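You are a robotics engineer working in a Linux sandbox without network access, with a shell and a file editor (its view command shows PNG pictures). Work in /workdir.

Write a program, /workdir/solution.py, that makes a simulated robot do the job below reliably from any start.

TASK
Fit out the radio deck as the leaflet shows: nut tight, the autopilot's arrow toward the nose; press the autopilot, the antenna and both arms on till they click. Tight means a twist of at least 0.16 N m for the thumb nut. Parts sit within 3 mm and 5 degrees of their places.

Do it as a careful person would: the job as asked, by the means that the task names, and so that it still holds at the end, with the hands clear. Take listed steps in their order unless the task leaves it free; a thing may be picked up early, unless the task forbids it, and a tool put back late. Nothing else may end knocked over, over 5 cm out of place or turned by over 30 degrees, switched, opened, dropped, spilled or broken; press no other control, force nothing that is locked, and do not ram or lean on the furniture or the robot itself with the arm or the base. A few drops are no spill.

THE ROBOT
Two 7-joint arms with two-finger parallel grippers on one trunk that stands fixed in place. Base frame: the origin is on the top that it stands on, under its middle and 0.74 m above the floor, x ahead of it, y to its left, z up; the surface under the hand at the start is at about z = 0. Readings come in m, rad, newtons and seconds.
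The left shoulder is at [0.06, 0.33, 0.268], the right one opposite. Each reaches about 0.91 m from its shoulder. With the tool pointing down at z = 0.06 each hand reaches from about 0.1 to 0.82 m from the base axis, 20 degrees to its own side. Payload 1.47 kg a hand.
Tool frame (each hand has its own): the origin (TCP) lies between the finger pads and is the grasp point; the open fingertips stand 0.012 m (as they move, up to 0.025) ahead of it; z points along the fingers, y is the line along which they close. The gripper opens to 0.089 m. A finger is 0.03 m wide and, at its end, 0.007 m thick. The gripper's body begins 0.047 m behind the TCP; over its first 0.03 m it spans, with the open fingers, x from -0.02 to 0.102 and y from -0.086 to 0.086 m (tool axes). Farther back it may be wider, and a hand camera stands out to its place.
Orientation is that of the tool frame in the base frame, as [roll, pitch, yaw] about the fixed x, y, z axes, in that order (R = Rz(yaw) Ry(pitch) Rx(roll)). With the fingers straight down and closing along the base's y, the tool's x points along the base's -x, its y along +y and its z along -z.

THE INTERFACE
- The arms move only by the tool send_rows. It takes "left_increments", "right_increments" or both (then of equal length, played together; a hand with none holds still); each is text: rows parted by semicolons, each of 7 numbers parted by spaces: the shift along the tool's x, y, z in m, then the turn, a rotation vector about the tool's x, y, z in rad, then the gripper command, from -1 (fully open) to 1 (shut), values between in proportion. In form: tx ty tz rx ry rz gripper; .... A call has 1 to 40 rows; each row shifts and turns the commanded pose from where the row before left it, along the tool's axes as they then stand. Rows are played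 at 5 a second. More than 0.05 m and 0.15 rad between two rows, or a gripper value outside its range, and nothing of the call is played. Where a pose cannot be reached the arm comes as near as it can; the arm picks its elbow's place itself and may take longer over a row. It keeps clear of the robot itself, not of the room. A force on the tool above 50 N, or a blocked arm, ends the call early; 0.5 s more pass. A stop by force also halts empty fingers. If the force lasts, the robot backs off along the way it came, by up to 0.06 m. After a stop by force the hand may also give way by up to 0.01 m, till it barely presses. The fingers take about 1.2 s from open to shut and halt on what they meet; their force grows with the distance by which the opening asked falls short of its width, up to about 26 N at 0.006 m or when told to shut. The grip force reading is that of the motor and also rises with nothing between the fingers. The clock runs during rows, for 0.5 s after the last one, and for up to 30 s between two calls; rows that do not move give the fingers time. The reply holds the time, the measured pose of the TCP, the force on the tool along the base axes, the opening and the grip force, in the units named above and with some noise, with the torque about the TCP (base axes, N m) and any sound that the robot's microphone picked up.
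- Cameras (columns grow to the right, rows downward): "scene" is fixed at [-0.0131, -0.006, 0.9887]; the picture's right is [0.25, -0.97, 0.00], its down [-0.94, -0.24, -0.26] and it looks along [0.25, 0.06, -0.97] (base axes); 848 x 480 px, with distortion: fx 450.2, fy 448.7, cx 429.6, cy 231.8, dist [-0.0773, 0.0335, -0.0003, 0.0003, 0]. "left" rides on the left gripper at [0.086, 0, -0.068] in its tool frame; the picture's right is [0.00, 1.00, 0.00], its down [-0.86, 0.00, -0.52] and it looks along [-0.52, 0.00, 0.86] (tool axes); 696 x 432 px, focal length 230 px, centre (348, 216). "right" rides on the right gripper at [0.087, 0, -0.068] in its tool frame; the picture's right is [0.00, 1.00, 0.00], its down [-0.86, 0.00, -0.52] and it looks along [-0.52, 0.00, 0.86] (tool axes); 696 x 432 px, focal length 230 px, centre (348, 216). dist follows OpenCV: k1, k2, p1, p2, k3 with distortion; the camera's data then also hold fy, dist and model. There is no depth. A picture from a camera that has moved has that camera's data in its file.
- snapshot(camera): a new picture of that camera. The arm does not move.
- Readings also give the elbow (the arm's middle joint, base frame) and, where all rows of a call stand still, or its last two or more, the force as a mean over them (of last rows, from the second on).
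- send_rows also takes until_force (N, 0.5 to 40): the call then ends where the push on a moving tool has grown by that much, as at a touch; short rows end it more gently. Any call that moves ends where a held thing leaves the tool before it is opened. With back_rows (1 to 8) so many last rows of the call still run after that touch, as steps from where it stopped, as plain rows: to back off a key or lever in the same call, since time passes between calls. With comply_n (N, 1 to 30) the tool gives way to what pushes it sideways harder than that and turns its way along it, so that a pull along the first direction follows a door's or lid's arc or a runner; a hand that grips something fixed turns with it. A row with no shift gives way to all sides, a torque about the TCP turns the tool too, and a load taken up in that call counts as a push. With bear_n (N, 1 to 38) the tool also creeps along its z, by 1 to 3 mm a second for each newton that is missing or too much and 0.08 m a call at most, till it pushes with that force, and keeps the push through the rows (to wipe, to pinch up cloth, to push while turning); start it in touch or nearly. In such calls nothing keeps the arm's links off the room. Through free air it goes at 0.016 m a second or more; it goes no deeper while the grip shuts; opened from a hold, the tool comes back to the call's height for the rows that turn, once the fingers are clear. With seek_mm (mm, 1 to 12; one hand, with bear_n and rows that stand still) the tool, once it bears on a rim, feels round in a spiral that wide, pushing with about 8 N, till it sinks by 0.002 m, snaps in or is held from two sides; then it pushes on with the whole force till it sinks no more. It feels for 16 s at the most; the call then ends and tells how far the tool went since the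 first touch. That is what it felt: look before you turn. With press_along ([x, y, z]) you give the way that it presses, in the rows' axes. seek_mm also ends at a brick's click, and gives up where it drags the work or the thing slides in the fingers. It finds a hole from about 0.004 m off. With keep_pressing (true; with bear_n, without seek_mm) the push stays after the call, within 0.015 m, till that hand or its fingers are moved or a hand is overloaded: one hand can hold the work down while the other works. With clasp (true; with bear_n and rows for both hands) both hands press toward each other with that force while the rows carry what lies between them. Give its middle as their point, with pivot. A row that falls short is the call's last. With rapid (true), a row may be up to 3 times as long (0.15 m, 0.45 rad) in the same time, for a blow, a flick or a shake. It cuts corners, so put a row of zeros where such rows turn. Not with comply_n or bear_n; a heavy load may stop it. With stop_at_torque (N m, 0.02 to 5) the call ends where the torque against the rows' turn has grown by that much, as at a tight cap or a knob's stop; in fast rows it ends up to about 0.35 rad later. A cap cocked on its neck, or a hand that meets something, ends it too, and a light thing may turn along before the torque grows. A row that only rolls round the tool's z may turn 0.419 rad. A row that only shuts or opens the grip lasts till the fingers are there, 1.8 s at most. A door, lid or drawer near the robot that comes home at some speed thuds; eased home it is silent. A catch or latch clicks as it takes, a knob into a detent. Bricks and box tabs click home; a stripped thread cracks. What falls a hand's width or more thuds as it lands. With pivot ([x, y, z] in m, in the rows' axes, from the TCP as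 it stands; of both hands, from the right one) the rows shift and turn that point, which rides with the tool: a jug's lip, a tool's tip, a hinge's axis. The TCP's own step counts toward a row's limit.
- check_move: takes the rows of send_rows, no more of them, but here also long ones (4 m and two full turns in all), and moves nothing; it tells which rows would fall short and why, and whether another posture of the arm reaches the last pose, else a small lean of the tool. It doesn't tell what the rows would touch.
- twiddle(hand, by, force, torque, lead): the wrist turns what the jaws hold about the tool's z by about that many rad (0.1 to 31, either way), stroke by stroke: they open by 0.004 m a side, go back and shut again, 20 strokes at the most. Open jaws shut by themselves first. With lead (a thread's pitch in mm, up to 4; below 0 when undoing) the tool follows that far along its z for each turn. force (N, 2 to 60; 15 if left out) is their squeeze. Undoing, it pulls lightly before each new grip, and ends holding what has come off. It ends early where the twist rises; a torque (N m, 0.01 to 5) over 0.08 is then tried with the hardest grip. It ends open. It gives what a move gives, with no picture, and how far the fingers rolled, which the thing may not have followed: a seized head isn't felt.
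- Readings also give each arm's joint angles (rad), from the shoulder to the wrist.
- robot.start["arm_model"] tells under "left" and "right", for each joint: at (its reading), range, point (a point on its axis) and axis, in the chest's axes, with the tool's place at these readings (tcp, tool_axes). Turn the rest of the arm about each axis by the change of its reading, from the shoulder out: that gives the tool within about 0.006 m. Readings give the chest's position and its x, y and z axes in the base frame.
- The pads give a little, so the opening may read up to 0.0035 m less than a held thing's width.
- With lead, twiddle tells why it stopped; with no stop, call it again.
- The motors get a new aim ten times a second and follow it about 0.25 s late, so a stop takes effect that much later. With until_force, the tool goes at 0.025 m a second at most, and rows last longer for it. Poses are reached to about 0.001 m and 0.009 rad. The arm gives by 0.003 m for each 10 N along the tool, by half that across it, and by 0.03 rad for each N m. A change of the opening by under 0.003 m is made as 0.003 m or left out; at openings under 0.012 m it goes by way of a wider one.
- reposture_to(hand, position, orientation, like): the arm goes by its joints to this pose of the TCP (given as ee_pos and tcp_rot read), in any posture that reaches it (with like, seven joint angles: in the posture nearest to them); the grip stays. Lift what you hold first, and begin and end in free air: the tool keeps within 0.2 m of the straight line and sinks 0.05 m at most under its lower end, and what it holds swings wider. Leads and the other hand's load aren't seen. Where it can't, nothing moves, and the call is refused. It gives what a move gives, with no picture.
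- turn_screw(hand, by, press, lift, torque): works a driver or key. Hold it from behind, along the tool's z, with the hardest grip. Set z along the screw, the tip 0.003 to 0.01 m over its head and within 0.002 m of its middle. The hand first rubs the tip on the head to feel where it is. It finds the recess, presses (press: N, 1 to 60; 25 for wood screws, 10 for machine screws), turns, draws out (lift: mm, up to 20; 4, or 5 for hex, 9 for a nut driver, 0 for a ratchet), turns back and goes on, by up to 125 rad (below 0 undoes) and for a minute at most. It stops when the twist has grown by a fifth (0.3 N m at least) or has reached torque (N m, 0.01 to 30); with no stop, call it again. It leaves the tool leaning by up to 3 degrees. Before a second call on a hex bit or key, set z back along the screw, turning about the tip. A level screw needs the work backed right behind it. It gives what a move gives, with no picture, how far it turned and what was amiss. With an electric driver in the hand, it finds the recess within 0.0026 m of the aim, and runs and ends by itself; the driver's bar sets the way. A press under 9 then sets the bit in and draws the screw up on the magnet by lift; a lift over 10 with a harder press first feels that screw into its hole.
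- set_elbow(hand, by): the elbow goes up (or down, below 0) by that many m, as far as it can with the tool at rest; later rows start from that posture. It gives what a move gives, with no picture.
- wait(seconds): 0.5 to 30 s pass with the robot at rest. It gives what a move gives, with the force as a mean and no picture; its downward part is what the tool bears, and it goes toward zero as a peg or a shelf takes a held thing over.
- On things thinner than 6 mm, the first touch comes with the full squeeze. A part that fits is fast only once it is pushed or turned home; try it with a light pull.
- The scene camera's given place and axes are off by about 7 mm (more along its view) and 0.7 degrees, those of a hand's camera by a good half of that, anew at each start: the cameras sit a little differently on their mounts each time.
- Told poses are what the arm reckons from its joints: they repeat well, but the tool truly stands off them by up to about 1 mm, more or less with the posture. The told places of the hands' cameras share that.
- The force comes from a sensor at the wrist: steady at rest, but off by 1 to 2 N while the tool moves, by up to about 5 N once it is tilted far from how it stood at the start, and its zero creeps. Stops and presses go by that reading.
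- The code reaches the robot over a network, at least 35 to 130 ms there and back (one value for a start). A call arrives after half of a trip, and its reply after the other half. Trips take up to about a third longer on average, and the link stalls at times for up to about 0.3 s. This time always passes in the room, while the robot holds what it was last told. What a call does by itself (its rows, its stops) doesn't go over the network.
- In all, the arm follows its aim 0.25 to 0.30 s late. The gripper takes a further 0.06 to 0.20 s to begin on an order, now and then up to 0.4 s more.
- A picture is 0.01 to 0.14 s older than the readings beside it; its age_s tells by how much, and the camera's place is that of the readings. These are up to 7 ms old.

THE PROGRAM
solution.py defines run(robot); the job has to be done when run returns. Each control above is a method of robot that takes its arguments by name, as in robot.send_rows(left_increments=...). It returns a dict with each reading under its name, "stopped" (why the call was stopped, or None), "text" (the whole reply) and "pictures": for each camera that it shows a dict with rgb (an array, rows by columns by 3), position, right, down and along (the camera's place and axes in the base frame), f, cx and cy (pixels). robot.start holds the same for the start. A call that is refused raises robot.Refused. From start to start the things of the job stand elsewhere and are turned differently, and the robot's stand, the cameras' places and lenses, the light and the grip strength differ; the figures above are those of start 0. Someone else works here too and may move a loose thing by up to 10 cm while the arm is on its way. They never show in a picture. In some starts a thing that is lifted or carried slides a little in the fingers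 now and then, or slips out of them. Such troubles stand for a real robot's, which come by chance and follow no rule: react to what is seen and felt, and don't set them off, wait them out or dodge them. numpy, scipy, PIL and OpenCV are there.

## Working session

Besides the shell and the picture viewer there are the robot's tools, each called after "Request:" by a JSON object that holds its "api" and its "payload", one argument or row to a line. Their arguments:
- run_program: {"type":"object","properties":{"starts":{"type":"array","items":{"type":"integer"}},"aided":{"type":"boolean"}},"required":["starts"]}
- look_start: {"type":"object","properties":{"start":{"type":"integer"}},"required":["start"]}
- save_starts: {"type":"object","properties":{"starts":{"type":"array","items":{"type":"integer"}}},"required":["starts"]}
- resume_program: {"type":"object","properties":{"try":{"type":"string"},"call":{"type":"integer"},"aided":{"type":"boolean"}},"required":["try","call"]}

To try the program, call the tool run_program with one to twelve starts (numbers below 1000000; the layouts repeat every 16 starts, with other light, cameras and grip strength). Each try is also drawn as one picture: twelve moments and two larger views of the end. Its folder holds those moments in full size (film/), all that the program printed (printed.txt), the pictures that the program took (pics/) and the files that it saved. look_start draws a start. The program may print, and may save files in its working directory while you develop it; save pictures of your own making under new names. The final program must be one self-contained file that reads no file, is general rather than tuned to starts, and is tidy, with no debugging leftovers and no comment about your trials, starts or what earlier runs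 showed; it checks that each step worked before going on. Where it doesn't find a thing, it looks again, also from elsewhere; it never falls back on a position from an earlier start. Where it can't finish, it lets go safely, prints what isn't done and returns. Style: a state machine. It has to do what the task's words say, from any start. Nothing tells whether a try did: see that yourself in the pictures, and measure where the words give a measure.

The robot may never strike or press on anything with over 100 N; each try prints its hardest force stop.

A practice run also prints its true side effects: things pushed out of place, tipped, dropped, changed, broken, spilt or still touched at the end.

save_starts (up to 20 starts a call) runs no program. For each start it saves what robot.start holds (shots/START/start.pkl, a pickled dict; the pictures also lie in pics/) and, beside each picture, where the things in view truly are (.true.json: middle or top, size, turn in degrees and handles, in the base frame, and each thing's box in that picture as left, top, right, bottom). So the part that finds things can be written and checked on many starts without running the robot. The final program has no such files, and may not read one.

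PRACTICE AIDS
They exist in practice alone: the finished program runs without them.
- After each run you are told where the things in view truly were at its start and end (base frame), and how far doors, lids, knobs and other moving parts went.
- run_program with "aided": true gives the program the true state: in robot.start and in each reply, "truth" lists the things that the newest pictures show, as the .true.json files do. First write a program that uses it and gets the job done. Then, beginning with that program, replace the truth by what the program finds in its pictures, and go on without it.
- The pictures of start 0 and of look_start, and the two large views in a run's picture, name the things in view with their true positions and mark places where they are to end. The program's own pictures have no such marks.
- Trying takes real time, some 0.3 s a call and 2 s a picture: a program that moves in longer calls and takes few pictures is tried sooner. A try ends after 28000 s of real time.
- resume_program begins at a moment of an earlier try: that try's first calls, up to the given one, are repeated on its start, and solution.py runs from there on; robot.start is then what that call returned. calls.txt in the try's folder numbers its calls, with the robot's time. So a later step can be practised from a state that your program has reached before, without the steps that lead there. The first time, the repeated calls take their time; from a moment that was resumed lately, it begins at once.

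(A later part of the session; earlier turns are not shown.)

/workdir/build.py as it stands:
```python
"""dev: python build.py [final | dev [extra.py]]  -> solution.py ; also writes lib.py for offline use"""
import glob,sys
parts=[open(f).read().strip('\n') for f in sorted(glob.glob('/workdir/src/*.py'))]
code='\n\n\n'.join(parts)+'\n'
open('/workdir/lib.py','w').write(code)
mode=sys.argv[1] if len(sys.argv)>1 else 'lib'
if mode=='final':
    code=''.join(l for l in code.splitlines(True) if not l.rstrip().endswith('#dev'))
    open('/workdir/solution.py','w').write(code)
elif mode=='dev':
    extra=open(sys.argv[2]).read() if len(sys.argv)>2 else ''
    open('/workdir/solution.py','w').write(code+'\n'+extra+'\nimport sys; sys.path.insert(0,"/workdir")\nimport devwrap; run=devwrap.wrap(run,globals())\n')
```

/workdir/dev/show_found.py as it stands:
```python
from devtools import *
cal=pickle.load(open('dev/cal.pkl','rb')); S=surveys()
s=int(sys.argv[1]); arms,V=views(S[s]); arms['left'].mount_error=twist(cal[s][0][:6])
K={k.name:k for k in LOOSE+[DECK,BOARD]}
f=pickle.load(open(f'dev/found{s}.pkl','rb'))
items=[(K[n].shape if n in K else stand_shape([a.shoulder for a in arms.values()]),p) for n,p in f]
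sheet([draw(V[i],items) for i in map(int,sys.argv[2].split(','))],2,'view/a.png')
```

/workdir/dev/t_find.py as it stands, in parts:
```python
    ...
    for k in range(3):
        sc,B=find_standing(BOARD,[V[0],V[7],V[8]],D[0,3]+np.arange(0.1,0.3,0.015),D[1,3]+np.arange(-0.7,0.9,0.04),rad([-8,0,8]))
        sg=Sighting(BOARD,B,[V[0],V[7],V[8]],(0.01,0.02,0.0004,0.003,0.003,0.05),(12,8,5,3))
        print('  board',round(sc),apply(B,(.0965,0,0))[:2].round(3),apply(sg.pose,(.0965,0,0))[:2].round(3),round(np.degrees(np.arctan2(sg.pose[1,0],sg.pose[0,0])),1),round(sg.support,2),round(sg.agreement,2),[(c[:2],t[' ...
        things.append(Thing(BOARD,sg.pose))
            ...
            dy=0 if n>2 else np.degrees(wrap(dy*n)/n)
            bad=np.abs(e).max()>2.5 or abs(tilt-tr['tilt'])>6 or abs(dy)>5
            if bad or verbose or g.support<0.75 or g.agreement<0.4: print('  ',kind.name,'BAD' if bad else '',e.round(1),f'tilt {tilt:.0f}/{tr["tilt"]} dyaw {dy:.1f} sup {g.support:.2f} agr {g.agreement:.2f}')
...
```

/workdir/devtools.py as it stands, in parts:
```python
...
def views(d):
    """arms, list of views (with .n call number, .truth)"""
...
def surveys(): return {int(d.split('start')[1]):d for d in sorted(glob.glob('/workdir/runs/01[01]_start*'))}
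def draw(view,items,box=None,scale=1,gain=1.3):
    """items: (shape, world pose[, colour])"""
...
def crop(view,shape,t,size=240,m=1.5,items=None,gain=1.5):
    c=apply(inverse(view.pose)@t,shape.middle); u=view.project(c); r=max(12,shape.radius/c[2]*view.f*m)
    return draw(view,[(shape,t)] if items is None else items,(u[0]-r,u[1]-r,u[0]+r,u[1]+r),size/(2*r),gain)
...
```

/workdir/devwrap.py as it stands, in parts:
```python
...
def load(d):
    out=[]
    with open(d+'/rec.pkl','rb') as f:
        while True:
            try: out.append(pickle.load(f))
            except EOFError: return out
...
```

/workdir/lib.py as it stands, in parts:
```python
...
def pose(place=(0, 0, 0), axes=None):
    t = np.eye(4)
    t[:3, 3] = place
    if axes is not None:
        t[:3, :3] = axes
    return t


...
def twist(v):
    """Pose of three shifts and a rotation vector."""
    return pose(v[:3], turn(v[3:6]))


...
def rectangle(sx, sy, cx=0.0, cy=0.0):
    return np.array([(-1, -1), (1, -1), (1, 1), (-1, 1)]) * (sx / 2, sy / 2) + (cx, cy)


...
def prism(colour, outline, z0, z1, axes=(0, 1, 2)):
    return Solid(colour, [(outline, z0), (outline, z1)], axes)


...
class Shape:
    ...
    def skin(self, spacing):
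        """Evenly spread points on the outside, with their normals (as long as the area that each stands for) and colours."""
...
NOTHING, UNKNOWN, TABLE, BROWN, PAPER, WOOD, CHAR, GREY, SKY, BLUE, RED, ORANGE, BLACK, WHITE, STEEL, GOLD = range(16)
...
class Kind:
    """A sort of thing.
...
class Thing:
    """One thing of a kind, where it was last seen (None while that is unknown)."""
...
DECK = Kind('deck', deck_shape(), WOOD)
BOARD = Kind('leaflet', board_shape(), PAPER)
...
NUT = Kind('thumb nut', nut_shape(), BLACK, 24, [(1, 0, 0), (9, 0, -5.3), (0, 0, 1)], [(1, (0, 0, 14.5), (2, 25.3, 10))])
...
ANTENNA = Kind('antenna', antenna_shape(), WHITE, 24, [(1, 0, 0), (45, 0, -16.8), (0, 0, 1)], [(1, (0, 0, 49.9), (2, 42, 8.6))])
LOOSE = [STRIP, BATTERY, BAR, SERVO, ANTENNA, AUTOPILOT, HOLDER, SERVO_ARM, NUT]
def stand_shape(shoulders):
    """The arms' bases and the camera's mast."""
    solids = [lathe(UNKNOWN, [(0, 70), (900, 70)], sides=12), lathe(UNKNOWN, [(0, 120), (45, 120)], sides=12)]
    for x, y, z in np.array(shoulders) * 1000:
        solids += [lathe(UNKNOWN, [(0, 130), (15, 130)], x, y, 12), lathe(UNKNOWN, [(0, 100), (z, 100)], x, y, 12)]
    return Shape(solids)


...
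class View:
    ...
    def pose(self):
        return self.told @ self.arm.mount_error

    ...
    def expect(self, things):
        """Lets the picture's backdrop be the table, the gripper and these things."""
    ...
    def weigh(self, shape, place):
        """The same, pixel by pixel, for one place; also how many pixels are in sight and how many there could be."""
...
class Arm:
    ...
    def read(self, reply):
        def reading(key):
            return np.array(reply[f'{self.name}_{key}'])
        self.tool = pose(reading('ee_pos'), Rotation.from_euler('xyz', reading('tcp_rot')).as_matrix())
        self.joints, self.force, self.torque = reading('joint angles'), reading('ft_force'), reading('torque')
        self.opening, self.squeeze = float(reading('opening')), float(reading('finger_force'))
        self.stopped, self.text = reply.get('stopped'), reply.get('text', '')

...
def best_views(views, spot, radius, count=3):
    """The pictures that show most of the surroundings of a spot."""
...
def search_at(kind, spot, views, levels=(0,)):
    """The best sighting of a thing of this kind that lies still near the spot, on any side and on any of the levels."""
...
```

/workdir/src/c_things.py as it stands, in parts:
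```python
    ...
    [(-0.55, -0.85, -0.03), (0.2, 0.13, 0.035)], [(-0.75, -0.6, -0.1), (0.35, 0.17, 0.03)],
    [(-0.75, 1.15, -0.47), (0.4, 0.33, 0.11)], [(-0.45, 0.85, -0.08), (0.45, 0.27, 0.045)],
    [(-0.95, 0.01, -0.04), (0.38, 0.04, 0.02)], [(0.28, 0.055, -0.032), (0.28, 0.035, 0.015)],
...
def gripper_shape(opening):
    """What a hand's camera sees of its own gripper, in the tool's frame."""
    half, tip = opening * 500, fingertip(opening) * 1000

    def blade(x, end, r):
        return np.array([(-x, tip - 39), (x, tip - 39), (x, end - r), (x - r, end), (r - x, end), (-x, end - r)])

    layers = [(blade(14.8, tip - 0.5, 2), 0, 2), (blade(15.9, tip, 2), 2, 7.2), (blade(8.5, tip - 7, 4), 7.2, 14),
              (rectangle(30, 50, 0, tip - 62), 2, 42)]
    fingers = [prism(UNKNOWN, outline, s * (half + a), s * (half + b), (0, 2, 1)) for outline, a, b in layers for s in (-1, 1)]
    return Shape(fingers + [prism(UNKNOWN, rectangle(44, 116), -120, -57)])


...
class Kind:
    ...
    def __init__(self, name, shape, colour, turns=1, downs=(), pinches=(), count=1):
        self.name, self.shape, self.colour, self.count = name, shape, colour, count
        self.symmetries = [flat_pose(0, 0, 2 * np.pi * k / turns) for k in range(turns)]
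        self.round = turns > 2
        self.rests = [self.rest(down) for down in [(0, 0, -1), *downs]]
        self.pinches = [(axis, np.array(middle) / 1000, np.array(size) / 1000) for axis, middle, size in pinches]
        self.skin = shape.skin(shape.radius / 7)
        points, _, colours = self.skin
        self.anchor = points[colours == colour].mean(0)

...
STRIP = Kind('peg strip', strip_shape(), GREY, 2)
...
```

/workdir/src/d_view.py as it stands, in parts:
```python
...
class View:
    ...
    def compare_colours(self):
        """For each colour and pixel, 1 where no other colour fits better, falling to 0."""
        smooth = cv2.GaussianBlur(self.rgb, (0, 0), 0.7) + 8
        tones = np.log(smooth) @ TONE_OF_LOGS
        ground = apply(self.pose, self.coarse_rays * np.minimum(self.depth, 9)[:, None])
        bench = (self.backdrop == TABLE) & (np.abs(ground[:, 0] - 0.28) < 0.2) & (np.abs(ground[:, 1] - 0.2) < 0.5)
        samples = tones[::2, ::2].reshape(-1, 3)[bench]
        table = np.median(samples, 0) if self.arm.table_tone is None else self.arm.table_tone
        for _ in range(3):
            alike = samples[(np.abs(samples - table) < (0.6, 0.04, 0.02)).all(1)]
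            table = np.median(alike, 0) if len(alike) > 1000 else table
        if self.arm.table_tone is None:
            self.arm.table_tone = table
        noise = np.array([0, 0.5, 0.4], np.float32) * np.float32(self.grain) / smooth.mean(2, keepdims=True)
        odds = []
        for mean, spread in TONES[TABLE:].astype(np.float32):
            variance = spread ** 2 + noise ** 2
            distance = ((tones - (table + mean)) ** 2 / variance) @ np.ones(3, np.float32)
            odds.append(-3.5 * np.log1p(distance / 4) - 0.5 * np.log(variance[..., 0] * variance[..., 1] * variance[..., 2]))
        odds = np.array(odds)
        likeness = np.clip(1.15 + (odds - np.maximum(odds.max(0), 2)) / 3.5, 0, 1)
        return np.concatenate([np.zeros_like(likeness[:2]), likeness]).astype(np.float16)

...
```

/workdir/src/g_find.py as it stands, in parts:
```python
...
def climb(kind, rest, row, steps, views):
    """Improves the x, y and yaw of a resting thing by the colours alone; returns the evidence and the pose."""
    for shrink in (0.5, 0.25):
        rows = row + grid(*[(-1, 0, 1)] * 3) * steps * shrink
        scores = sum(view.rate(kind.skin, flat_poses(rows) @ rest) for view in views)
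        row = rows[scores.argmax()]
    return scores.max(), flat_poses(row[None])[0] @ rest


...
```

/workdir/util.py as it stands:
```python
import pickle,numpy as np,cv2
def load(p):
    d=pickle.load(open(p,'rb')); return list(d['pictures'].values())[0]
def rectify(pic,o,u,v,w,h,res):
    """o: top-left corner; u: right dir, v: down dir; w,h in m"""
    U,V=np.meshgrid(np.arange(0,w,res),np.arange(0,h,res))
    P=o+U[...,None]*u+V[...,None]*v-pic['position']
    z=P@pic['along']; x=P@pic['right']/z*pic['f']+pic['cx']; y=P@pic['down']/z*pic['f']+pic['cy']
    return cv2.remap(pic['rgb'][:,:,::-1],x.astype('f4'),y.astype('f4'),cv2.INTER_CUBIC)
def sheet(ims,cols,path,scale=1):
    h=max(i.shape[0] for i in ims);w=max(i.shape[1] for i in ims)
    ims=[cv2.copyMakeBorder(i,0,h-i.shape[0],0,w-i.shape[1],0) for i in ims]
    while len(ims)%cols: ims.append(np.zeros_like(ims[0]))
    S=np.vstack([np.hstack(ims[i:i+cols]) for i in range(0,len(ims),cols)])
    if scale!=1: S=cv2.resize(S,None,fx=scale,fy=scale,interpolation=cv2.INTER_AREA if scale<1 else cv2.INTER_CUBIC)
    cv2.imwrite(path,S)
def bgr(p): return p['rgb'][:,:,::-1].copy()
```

View /workdir/view/a.png

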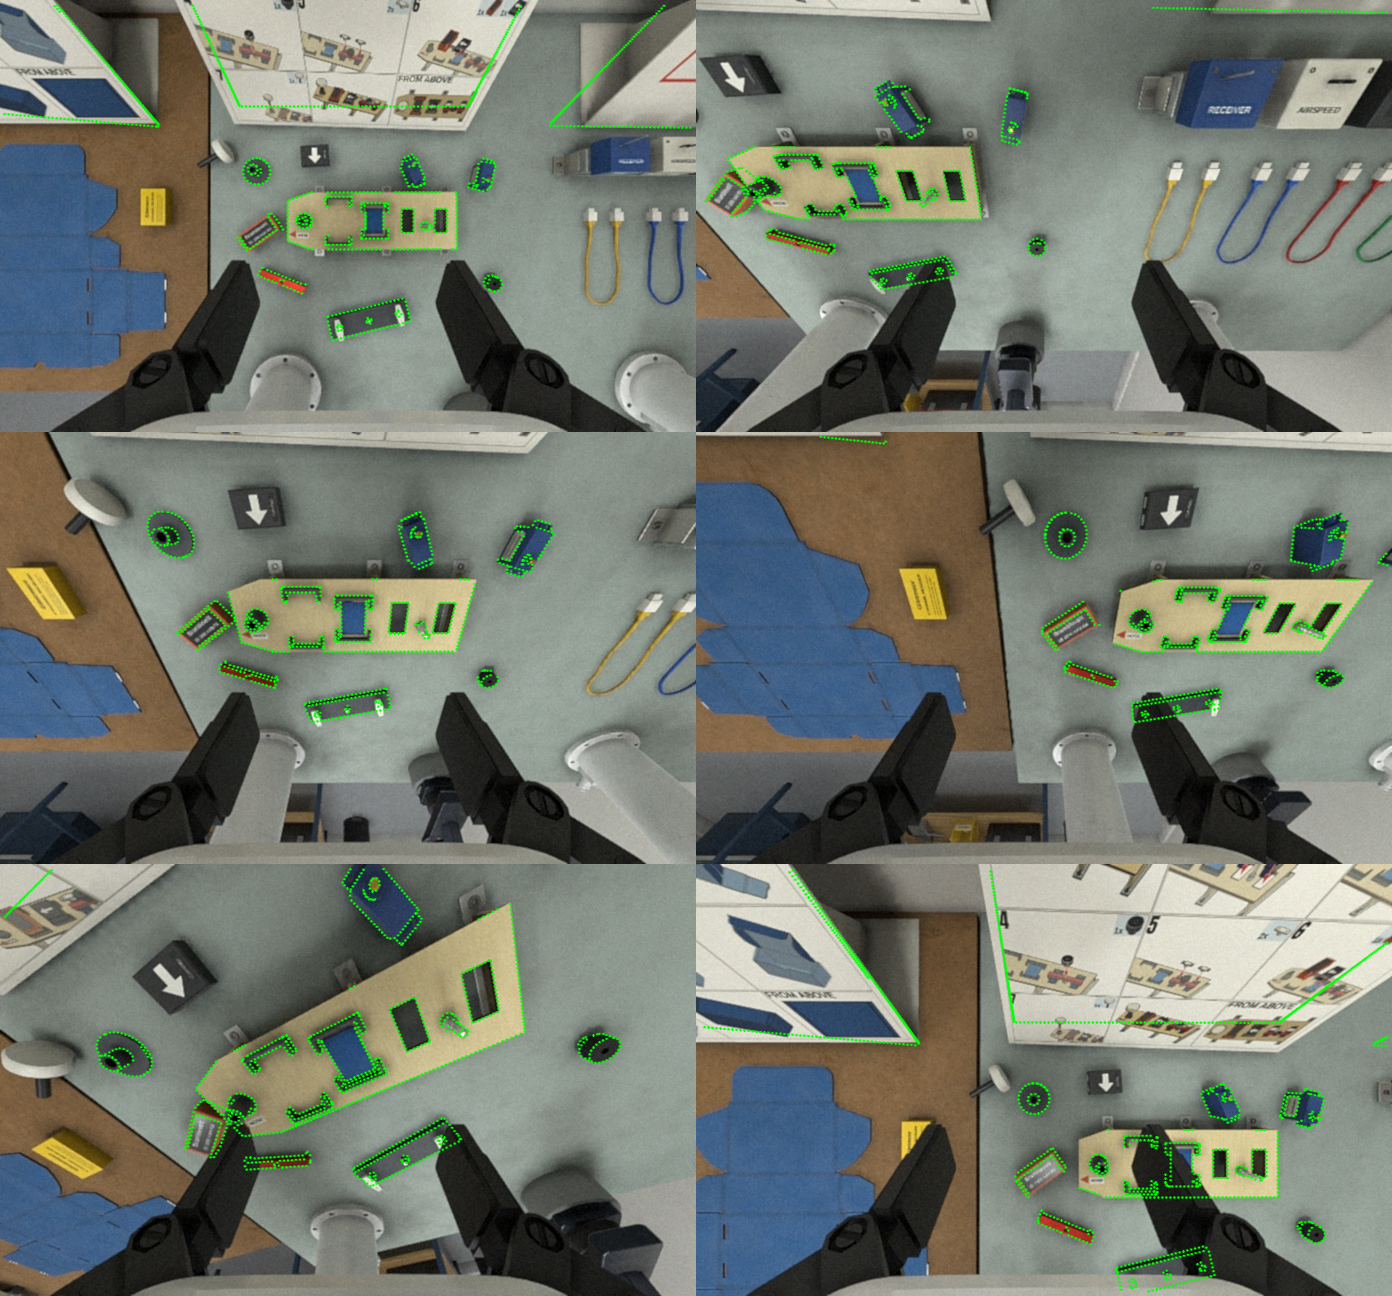

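```bash
cd /workdir && grep -h "board\|START" /tmp/a.txt /tmp/b.txt | cut -c1-170; cat > /tmp/t.py <<'E'
from devtools import *
cal=pickle.load(open('dev/cal.pkl','rb')); S=surveys()
s=3; arms,V=views(S[s]); arms['left'].mount_error=twist(cal[s][0][:6])
L=arms['left']; print(L.pivots, L.zero)
ims=[]
for v in (V[0],V[7]):
    for c in (PAPER,TABLE,WHITE): ims.append(cv2.cvtColor((v.likeness[c].astype('f4')*255).astype('u1'),cv2.COLOR_GRAY2BGR))
sheet(ims,3,'view/a.png',0.6)
E
./py /tmp/t.py
```

```text
START 0 deck 4831 [-3.  3.] -1.5
  board 96961 [0.582 0.117] [0.58  0.117] -3.9 0.4 0.43 [((0.572, 0.118), -2.0)]
  board 20838 [ 0.586 -0.403] [ 0.578 -0.372] -0.0 0.31 0.26 
  board 19894 [0.567 0.687] [0.586 0.726] -0.3 0.62 0.27 
START 3 deck 4663 [-1.  2.] 1.5
  board 81513 [0.667 0.2  ] [0.668 0.207] 0.2 0.43 0.45 [((0.628, 0.211), -2.0)]
  board 21703 [ 0.636 -0.393] [ 0.63  -0.366] -0.8 0.3 0.38 
  board 14912 [0.647 0.737] [0.648 0.768] -4.7 0.78 0.24 
START 9 deck 5011 [ 3. -4.] 0.0
  board 87394 [0.632 0.217] [0.624 0.218] -1.0 0.51 0.44 [((0.622, 0.219), 0.0)]
  board 26218 [ 0.628 -0.276] [ 0.629 -0.252] -0.2 0.4 0.36 
  board 15825 [0.677 0.807] [0.674 0.805] -8.4 0.29 0.21 
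START 1 deck 4677 [-4.  4.] -1.5
  board 75732 [0.663 0.358] [0.66  0.362] 2.1 0.27 0.41 [((0.621, 0.37), 0.0)]
  board 30242 [ 0.623 -0.189] [ 0.625 -0.187] -10.2 0.23 0.37 
  board 14770 [0.632 0.857] [0.633 0.858] -7.5 0.28 0.13 
[[ 0.0599  0.33    0.268 ]
 [ 0.0599  0.33    0.268 ]
 [-0.055   0.1964  0.5021]
 [-0.0139  0.2115  0.5309]
 [ 0.2942  0.3743  0.5745]
 [ 0.2942  0.3743  0.5745]
 [ 0.3593  0.4135  0.4776]] [-0.8605 -0.6454  0.4196  2.2674  0.2484  1.4792  2.6007]
```

View /workdir/view/a.png

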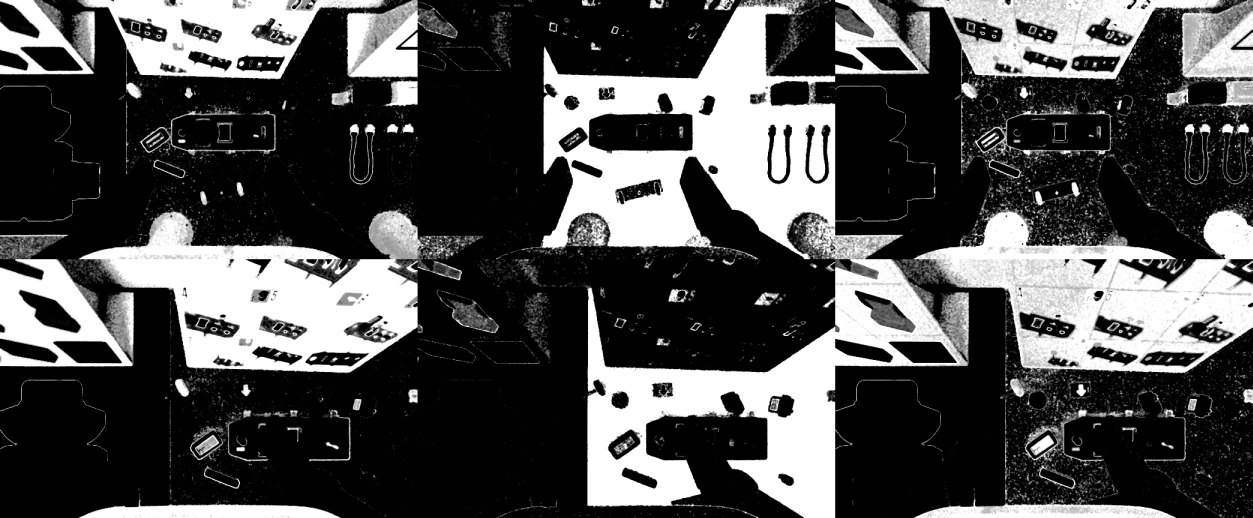

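```bash
cd /workdir && cat > /tmp/t.py <<'E'
from devtools import *
cal=pickle.load(open('dev/cal.pkl','rb')); S=surveys()
s=9; arms,V=views(S[s]); arms['left'].mount_error=twist(cal[s][0][:6])
stand=Thing(Kind('stand',stand_shape([a.shoulder for a in arms.values()]),UNKNOWN),np.eye(4))
print([a.shoulder for a in arms.values()])
ims=[]
for v in (V[0],V[1],V[3],V[4],V[6],V[8]):
    v.expect([stand]); m=cv2.resize((v.backdrop==UNKNOWN).reshape(216,348).astype('u1'),None,fx=2,fy=2,interpolation=0)
    im=draw(v,[]); im[cv2.morphologyEx(m,cv2.MORPH_GRADIENT,np.ones((2,2)))>0]=(0,0,255); ims.append(im)
sheet(ims,2,'view/a.png',0.9)
E
./py /tmp/t.py
```

```text
[array([0.0601, 0.3301, 0.268 ]), array([ 0.0601, -0.3299,  0.268 ])]
```

View /workdir/view/a.png

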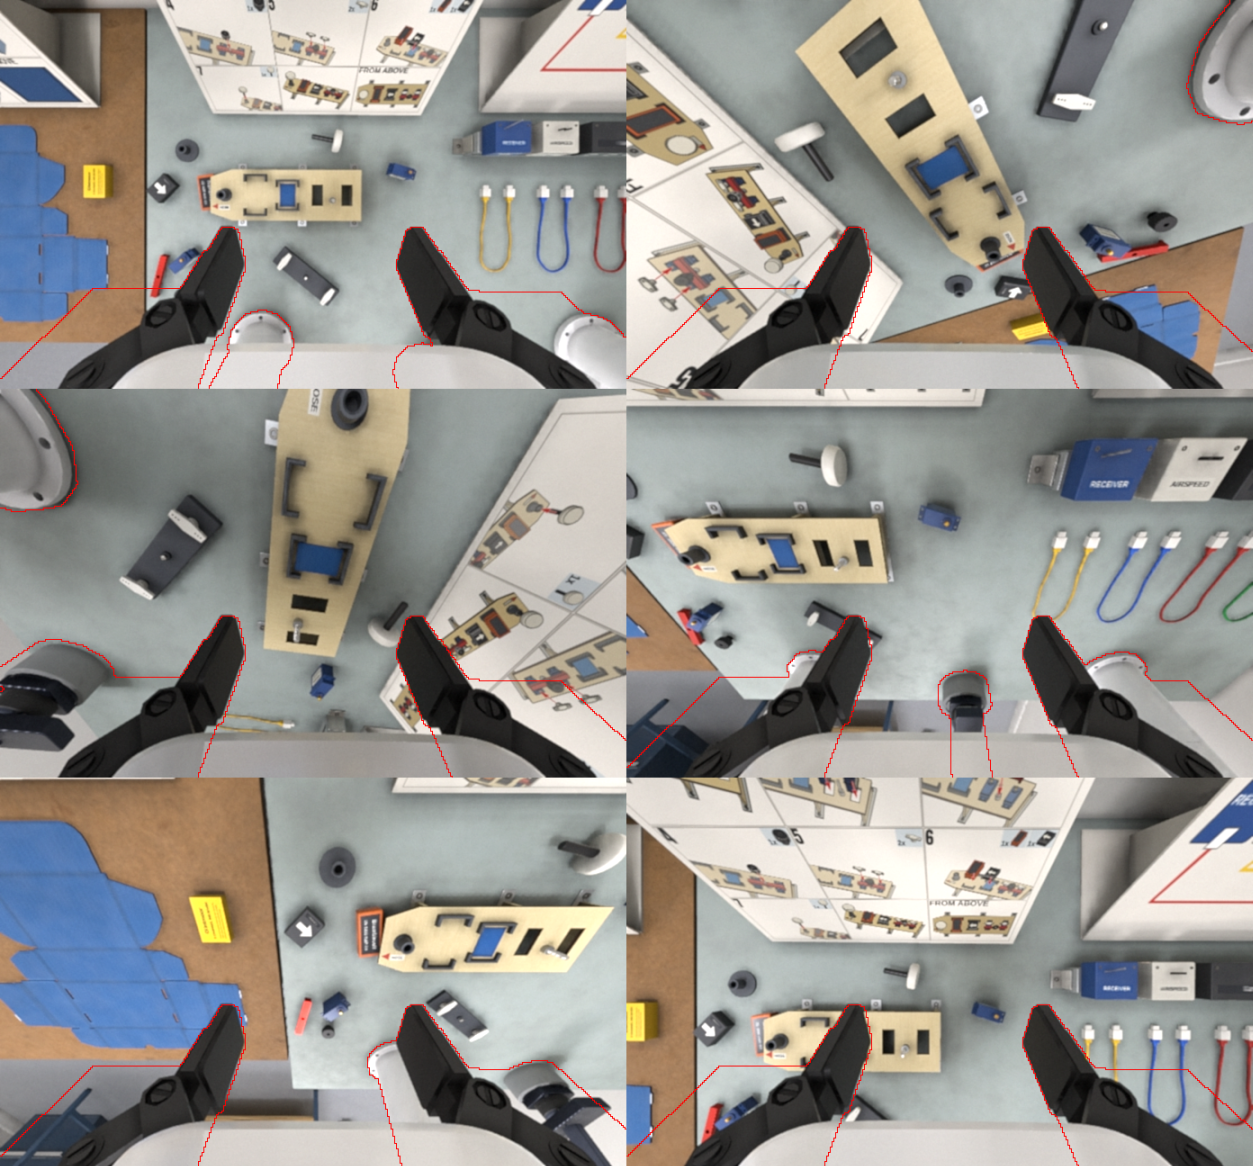

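```bash
cd /workdir && python - <<'E'
import re
p='src/c_things.py'; s=open(p).read()
s=s.replace("prism(UNKNOWN, rectangle(44, 116), -120, -57)","prism(UNKNOWN, rectangle(78, 130), -120, -46)")
s=s.replace("self.skin = shape.skin(shape.radius / 7)","self.skin = shape.skin(min(shape.radius / 7, 0.014))")
s=s.replace("[(-0.75, 1.15, -0.47), (0.4, 0.33, 0.11)]","[(-0.7, 1.15, -0.45), (0.45, 0.4, 0.15)]")
open(p,'w').write(s)
p='dev/t_find.py'; s=open(p).read()
s=s.replace("bad=np.abs(e).max()>2.5","bad=np.abs(e).max()>(3.5 if kind is STRIP else 2.5)")
s=s.replace("        print('  board'","        if k==0 or verbose: print('  board'")
open(p,'w').write(s)
E
python build.py && (./py dev/t_find.py 0,1,2,3,4,5 > /tmp/a.txt 2>&1 & ./py dev/t_find.py 6,7,8,9,11,13 > /tmp/b.txt 2>&1; wait; cat /tmp/a.txt /tmp/b.txt | cut -c1-150)
```

```text
START 0 deck 4600 [-3.  7.] -1.5
  board 83445 [0.572 0.117] [0.572 0.119] -1.5 0.71 0.44 [((0.572, 0.118), -2.0)]
   antenna  [-0.8  0.2  0.4] tilt 90/90 dyaw 0.0 sup 0.92 agr 0.36
   servo arm NOT FOUND
   servo arm NOT FOUND
  time [ 1.5  0.4  2.8 10.8]
START 1 deck 5224 [-0.  4.] 0.0
  board 69185 [0.64  0.364] [0.639 0.365] 6.9 0.35 0.41 [((0.621, 0.37), 0.0)]
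   antenna BAD [ -71.4 -246.2   -6.7] tilt 70/90 dyaw 0.0 sup 0.75 agr 0.61
   servo arm NOT FOUND
   servo arm NOT FOUND
  time [ 1.6  0.4  2.7 10.6]
START 2 deck 5185 [-4.  2.] 0.0
  board 82950 [0.587 0.246] [0.578 0.252] -0.1 0.77 0.46 [((0.578, 0.252), 0.0)]
   clamp bar BAD [-9.2 -2.6 -0.5] tilt 0/0 dyaw 0.2 sup 0.80 agr 0.50
   antenna  [ 0.1 -1.3  0.3] tilt 90/90 dyaw 0.0 sup 0.98 agr 0.39
   servo arm NOT FOUND
  time [ 1.5  0.4  2.6 10.6]
START 3 deck 5072 [-1.  2.] 0.0
  board 79102 [0.629 0.217] [0.629 0.211] -1.7 0.8 0.45 [((0.628, 0.211), -2.0)]
   battery  [-0.9  0.1  0.1] tilt 0/0 dyaw 0.3 sup 0.85 agr 0.38
   antenna  [-0.7  0.1  0.1] tilt 90/90 dyaw 0.0 sup 0.96 agr 0.37
  time [ 1.4  0.4  2.6 10.1]
START 4 deck 4607 [ -3. -12.] 0.0
  board 85460 [0.572 0.027] [0.572 0.03 ] -1.9 0.71 0.46 [((0.572, 0.03), -2.0)]
   antenna BAD [-385.7  -65.7    7.8] tilt 0/90 dyaw 0.0 sup 0.72 agr 0.59
   thumb nut BAD [-341.8 -240.2   -0.5] tilt 60/90 dyaw 0.0 sup 0.58 agr 0.63
  time [ 1.4  0.4  2.5 11. ]
START 5 deck 5118 [-5.  2.] 0.0
  board 87599 [0.608 0.16 ] [0.607 0.157] 1.2 0.74 0.43 [((0.606, 0.157), 1.0)]
   thumb nut BAD [-22.9 -93.5   1.7] tilt 90/62 dyaw 0.0 sup 0.58 agr 0.62
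  time [ 1.3  0.4  2.6 10.3]
START 6 deck 4560 [-4.  3.] -1.5
  board 83927 [0.558 0.117] [0.563 0.115] -1.8 0.73 0.42 [((0.562, 0.115), -2.0)]
   battery  [-0.2 -0.3  0.1] tilt 0/0 dyaw 0.0 sup 0.78 agr 0.40
   antenna BAD [  87.8 -515.7   -6.8] tilt 70/90 dyaw 0.0 sup 0.59 agr 0.29
  time [ 1.7  0.4  2.8 10.5]
START 7 deck 5350 [ 4. -1.] 1.5
  board 82287 [0.599 0.15 ] [0.6   0.146] 1.0 0.75 0.41 [((0.601, 0.146), 1.0)]
   antenna  [-1.1  0.3  0.3] tilt 90/90 dyaw 0.0 sup 0.96 agr 0.37
  time [ 1.7  0.4  2.7 11. ]
START 8 deck 5435 [-4. -1.] 0.0
  board 74761 [0.603 0.291] [0.618 0.289] -4.5 0.77 0.43 [((0.618, 0.289), -4.0)]
   antenna BAD [-274.7 -177.1   -6.7] tilt 70/90 dyaw 0.0 sup 0.64 agr 0.61
  time [ 1.6  0.4  2.6 10.6]
START 9 deck 5342 [ 3. -4.] 0.0
  board 75193 [0.626 0.227] [0.622 0.219] -0.4 0.74 0.44 [((0.622, 0.219), 0.0)]
   servo arm NOT FOUND
  time [ 1.5  0.4  2.6 10. ]
START 11 deck 5118 [ 6. -3.] 0.0
  board 69367 [0.623 0.323] [0.619 0.32 ] 1.4 0.72 0.41 [((0.618, 0.32), 1.0)]
   antenna  [0.7 0.8 0.4] tilt 90/90 dyaw 0.0 sup 0.96 agr 0.37
   servo arm NOT FOUND
   servo arm NOT FOUND
  time [ 1.4  0.4  2.4 10.4]
START 13 deck 4853 [-0. -4.] 0.0
  board 78575 [0.581 0.48 ] [0.581 0.475] -1.1 0.81 0.43 [((0.58, 0.475), -1.0)]
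  time [ 1.4  0.4  2.5 10.4]
```

```bash
cd /workdir && cat > /tmp/t.py <<'E'
from devtools import *
cal=pickle.load(open('dev/cal.pkl','rb')); S=surveys()
s=1; arms,V=views(S[s]); arms['left'].mount_error=twist(cal[s][0][:6])
stand=Thing(Kind('stand',stand_shape([a.shoulder for a in arms.values()]),UNKNOWN),np.eye(4))
f=dict(pickle.load(open(f'dev/found{s}.pkl','rb')))
ims=[]
for i,v in enumerate(V):
    v.expect([stand]); w=v.weigh(ANTENNA.shape,f['antenna']); print(i,w,v.pose[:3,3])
    if w[1]>100:
        m=cv2.resize((v.backdrop==UNKNOWN).reshape(216,348).astype('u1'),None,fx=2,fy=2,interpolation=0)
        im=draw(v,[(ANTENNA.shape,f['antenna'])]); im[cv2.morphologyEx(m,cv2.MORPH_GRADIENT,np.ones((2,2)))>0]=(0,0,255); ims.append(im)
sheet(ims,2,'view/a.png',0.9)
E
./py /tmp/t.py
```

```text
0 [139.0133 301.     561.    ] [0.3688 0.2188 0.427 ]
1 [2436.8894 4084.     4424.    ] [0.343  0.2895 0.2209]
2 [452.0817 727.     727.    ] [0.4494 0.3873 0.2206]
3 [2280.4348 3732.     4720.    ] [0.3203 0.4549 0.2205]
4 [  0.   0. 482.] [0.48   0.1496 0.301 ]
5 [274.6339 450.     450.    ] [0.4794 0.3798 0.3009]
6 [252.0939 425.     512.    ] [0.4801 0.6094 0.3011]
7 [  0.   0. 979.] [0.4817 0.5693 0.3671]
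8 [  0.   0. 953.] [0.4796 0.2289 0.3667]
```

View /workdir/view/a.png

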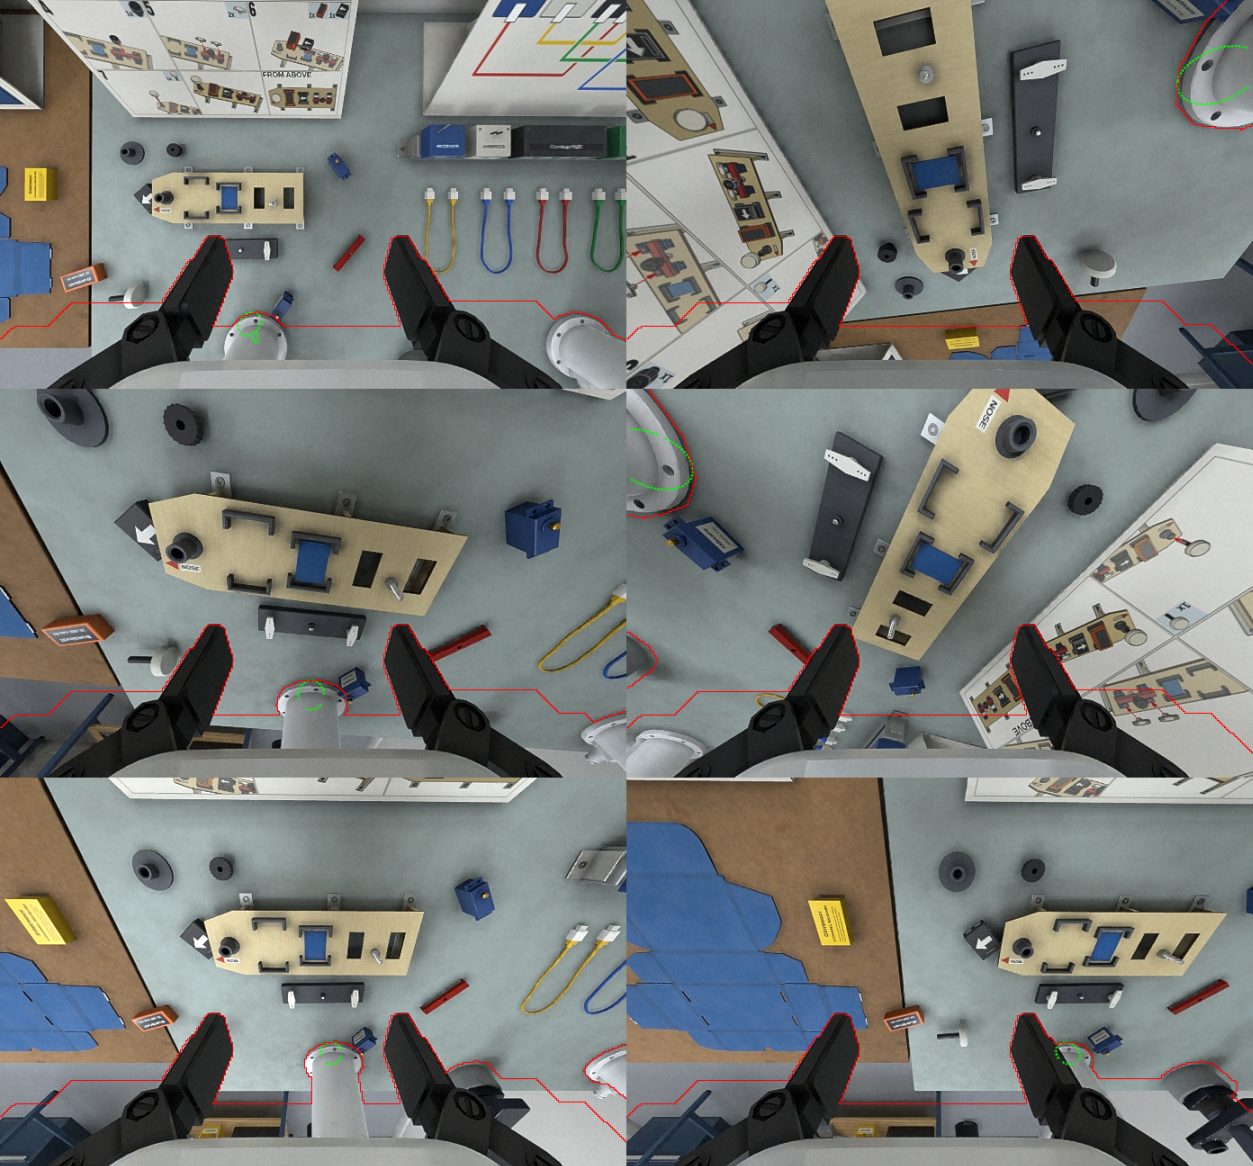

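```bash
cd /workdir && sed -i 's/np.concatenate(\[np.zeros_like(likeness\[:2\]), likeness\])/np.concatenate([np.ones_like(likeness[:2]), likeness])/' src/d_view.py && python - <<'E'
p='/workdir/src/g_find.py'; s=open(p).read()
s=s.replace("for shrink in (0.5, 0.25):","for shrink in (0.5, 0.5, 0.25):")
open(p,'w').write(s)
p='/workdir/src/c_things.py'; s=open(p).read()
s=s.replace("prism(UNKNOWN, rectangle(78, 130), -120, -46)","prism(UNKNOWN, rectangle(66, 130), -120, -47)")
open(p,'w').write(s)
E
python build.py && (./py dev/t_find.py 0,1,2,3,4,5 > /tmp/a.txt 2>&1 & ./py dev/t_find.py 6,7,8,9,11,13 > /tmp/b.txt 2>&1; wait; cat /tmp/a.txt /tmp/b.txt | grep -v time | cut -c1-150)
```

```text
START 0 deck 4994 [1. 7.] 1.5
  board 83324 [0.572 0.117] [0.572 0.119] -1.5 0.71 0.44 [((0.572, 0.118), -2.0)]
   antenna  [-0.9  0.3  0.3] tilt 90/90 dyaw 0.0 sup 0.91 agr 0.36
START 1 deck 5580 [-0.  4.] 0.0
  board 69015 [0.64  0.364] [0.639 0.365] 6.9 0.35 0.4 [((0.621, 0.37), 0.0)]
   antenna  [-1.4  1.6  0.3] tilt 90/90 dyaw 0.0 sup 0.95 agr 0.26
   servo arm NOT FOUND
   servo arm NOT FOUND
START 2 deck 5540 [-4.  2.] 0.0
  board 82780 [0.587 0.246] [0.578 0.252] -0.1 0.77 0.46 [((0.578, 0.252), 0.0)]
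   antenna  [ 0.1 -1.3  0.3] tilt 90/90 dyaw 0.0 sup 0.98 agr 0.39
START 3 deck 5426 [-1.  2.] 0.0
  board 78884 [0.629 0.217] [0.629 0.211] -1.7 0.8 0.45 [((0.628, 0.211), -2.0)]
   battery  [-0.9  0.1  0.1] tilt 0/0 dyaw 0.3 sup 0.85 agr 0.38
   antenna  [-0.7  0.1  0.1] tilt 90/90 dyaw 0.0 sup 0.96 agr 0.37
START 4 deck 4961 [ -3. -12.] 0.0
  board 85202 [0.572 0.027] [0.572 0.03 ] -1.9 0.71 0.46 [((0.572, 0.03), -2.0)]
   antenna  [-0.9  0.4  0.3] tilt 90/90 dyaw 0.0 sup 0.98 agr 0.33
   thumb nut BAD [  17.7 -435.9    0.8] tilt 90/90 dyaw 0.0 sup 0.55 agr 0.38
START 5 deck 5473 [-5.  2.] 0.0
  board 87378 [0.608 0.16 ] [0.607 0.157] 1.2 0.74 0.42 [((0.606, 0.157), 1.0)]
   thumb nut  [-0.9 -0.   0.5] tilt 60/62 dyaw 0.0 sup 0.74 agr 0.29
START 6 deck 5142 [4. 3.] 1.5
  board 83637 [0.558 0.117] [0.563 0.115] -1.8 0.73 0.42 [((0.562, 0.115), -2.0)]
   battery  [-0.2 -0.3  0.1] tilt 0/0 dyaw 0.0 sup 0.78 agr 0.40
   antenna  [-0.1  0.6  0.3] tilt 90/90 dyaw 0.0 sup 0.98 agr 0.39
START 7 deck 5707 [ 4. -1.] 1.5
  board 81477 [0.599 0.15 ] [0.6   0.146] 1.0 0.75 0.4 [((0.601, 0.146), 1.0)]
   antenna  [-1.1  0.3  0.3] tilt 90/90 dyaw 0.0 sup 0.96 agr 0.37
START 8 deck 5791 [-4. -1.] 0.0
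  board 74639 [0.603 0.291] [0.618 0.289] -4.5 0.77 0.43 [((0.618, 0.289), -4.0)]
   antenna  [-0.7  1.2  0.2] tilt 90/90 dyaw 0.0 sup 0.98 agr 0.39
   thumb nut  [-0.8  0.9 -0.1] tilt 0/0 dyaw 0.0 sup 0.75 agr 0.55
START 9 deck 5697 [ 3. -4.] 0.0
  board 75119 [0.626 0.227] [0.622 0.219] -0.4 0.74 0.44 [((0.622, 0.219), 0.0)]
START 11 deck 5474 [ 6. -3.] 0.0
  board 72362 [0.623 0.33 ] [0.619 0.32 ] 1.4 0.72 0.41 [((0.618, 0.32), 1.0)]
   antenna  [0.7 0.8 0.4] tilt 90/90 dyaw 0.0 sup 0.96 agr 0.37
START 13 deck 5148 [-0. -4.] 0.0
  board 78482 [0.581 0.48 ] [0.581 0.475] -1.1 0.81 0.43 [((0.58, 0.475), -1.0)]
```

```bash
cd /workdir && sed -i 's/D\[0,3\]+np.arange(0.1,0.3,0.015),D\[1,3\]+np.arange(-0.7,0.9,0.04),rad(\[-8,0,8\])/D[0,3]+np.arange(0.11,0.27,0.015),D[1,3]+np.arange(-0.7,0.9,0.03),rad([-3,0,3])/' dev/t_find.py && (./py dev/t_find.py 4 v > /tmp/a.txt 2>&1 & ./py dev/t_find.py 1 v > /tmp/b.txt 2>&1; wait; cat /tmp/a.txt /tmp/b.txt | grep "nut\|servo arm\|board\|holder" | cut -c1-150); ./py dev/show_found.py 4 0,4,5,6
```

```text
  board 86816 [0.571 0.034] [0.572 0.03 ] -1.9 0.71 0.46 [((0.572, 0.03), -2.0)]
  board 13879 [0.589 0.717] [0.585 0.726] -0.0 0.65 0.27 
  board 11872 [ 0.578 -0.447] [ 0.579 -0.465] 0.4 0.6 0.53 
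     antenna holder at [0.4013 0.3357 0.0009] up 1.00 score 2936 agree 0.58 support 1.00 px 4829 share 1.00
   antenna holder  [-0.7  0.7  0.6] tilt 0/0 dyaw 0.0 sup 1.00 agr 0.58
     servo arm at [ 0.1885 -0.0119  0.0142] up 1.00 score 556 agree 0.54 support 0.87 px 948 share 1.00
     servo arm at [0.204  0.095  0.0143] up 1.00 score 1178 agree 0.62 support 0.90 px 1757 share 0.97
     servo arm at [ 0.413  -0.2211  0.014 ] up 1.00 score 321 agree 0.40 support 0.47 px 859 share 1.00
     servo arm at [0.5592 0.2392 0.014 ] up 1.00 score 94 agree 0.47 support 0.59 px 199 share 1.00
   servo arm  [-1.   0.   0.3] tilt 0/0 dyaw -0.4 sup 0.90 agr 0.62
     servo arm at [ 0.1885 -0.0119  0.0142] up 1.00 score 556 agree 0.54 support 0.87 px 948 share 1.00
     servo arm at [ 0.413  -0.2211  0.014 ] up 1.00 score 321 agree 0.40 support 0.47 px 859 share 1.00
     servo arm at [0.5592 0.2392 0.014 ] up 1.00 score 94 agree 0.47 support 0.59 px 199 share 1.00
     servo arm at [ 0.5224 -0.2579  0.006 ] up -0.00 score 208 agree 0.53 support 0.58 px 397 share 1.00
   servo arm  [-0.5  0.1  0.2] tilt 0/0 dyaw 0.0 sup 0.87 agr 0.54
     thumb nut at [0.4021 0.2323 0.0128] up -0.00 score 888 agree 0.53 support 0.50 px 1723 share 1.00
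     thumb nut at [ 0.421  -0.2072  0.0128] up 0.00 score 595 agree 0.38 support 0.55 px 1599 share 0.86
     thumb nut at [ 0.4349 -0.2325  0.0064] up 0.51 score 185 agree 0.17 support 0.60 px 1069 share 1.00
   thumb nut BAD [  17.7 -435.9    0.8] tilt 90/90 dyaw 0.0 sup 0.55 agr 0.38
  board 75928 [0.621 0.377] [0.62 0.37] -0.1 0.76 0.41 [((0.621, 0.37), 0.0)]
  board 26069 [ 0.624 -0.183] [ 0.627 -0.19 ] 0.1 0.53 0.45 
  board 9235 [0.628 0.937] [0.636 0.956] -0.1 0.43 0.26 
     antenna holder at [0.4513 0.5861 0.0007] up 1.00 score 4067 agree 0.58 support 1.00 px 6745 share 0.88
     antenna holder at [ 0.0254  0.6947 -0.    ] up 1.00 score 395 agree 0.35 support 0.37 px 1229 share 0.97
   antenna holder  [-0.7  1.1  0.5] tilt 0/0 dyaw 0.0 sup 1.00 agr 0.58
     servo arm at [0.0698 0.7193 0.014 ] up 1.00 score 143 agree 0.45 support 0.46 px 358 share 1.00
     servo arm at [0.2561 0.4141 0.0142] up 1.00 score 908 agree 0.58 support 0.86 px 1450 share 1.00
     servo arm at [0.2585 0.3061 0.0141] up 1.00 score 942 agree 0.58 support 0.94 px 1482 share 1.00
     servo arm at [0.4623 0.029  0.014 ] up 1.00 score 445 agree 0.43 support 0.50 px 1092 share 1.00
   servo arm  [-0.5  1.1  0.1] tilt 0/0 dyaw 0.8 sup 0.94 agr 0.58
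     servo arm at [0.0698 0.7193 0.014 ] up 1.00 score 143 agree 0.45 support 0.46 px 358 share 1.00
     servo arm at [0.2561 0.4141 0.0142] up 1.00 score 908 agree 0.58 support 0.86 px 1450 share 1.00
     servo arm at [0.4623 0.029  0.014 ] up 1.00 score 445 agree 0.43 support 0.50 px 1092 share 1.00
     servo arm at [0.2039 0.6785 0.014 ] up 1.00 score 19 agree 0.04 support 0.55 px 668 share 1.00
   servo arm  [-0.9  1.1  0.2] tilt 0/0 dyaw 0.2 sup 0.86 agr 0.58
     thumb nut at [0.4554 0.4921 0.0001] up 1.00 score 2018 agree 0.60 support 0.99 px 3161 share 1.00
     thumb nut at [0.3845 0.5401 0.0128] up 0.00 score 134 agree 0.25 support 0.65 px 533 share 0.98
     thumb nut at [0.0395 0.6778 0.0064] up 0.51 score 122 agree 0.25 support 0.22 px 692 share 0.95
     thumb nut at [0.0436 0.7036 0.0064] up 0.51 score 64 agree 0.26 support 0.21 px 371 share 1.00
   thumb nut  [-0.6  1.1  0.1] tilt 0/0 dyaw 0.0 sup 0.99 agr 0.60
```

```bash
cd /workdir && cat > /tmp/t.py <<'E'
from devtools import *
cal=pickle.load(open('dev/cal.pkl','rb')); S=surveys()
s=4; arms,V=views(S[s]); arms['left'].mount_error=twist(cal[s][0][:6])
K={k.name:k for k in LOOSE+[DECK,BOARD]}
th=[Thing(K[n],p) for n,p in pickle.load(open(f'dev/found{s}.pkl','rb')) if n in K and n!='thumb nut']
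for v in V: v.expect(th)
g=search_at(NUT,(0.402,0.232,0.01),V); print(g.pose,g.support)
B=best_views(V,(0.402,0.232,0.01),0.015)
ims=[crop(v,NUT.shape,g.pose) for v in B]+[crop(v,NUT.shape,g.pose,items=[]) for v in B]
sheet(ims,3,'view/a.png')
E
./py /tmp/t.py
```

```text
[[-0.      0.9321 -0.3623  0.4017]
 [ 0.     -0.3623 -0.9321  0.2319]
 [-1.     -0.     -0.      0.0128]
 [ 0.      0.      0.      1.    ]] 0.5555555555555556
```

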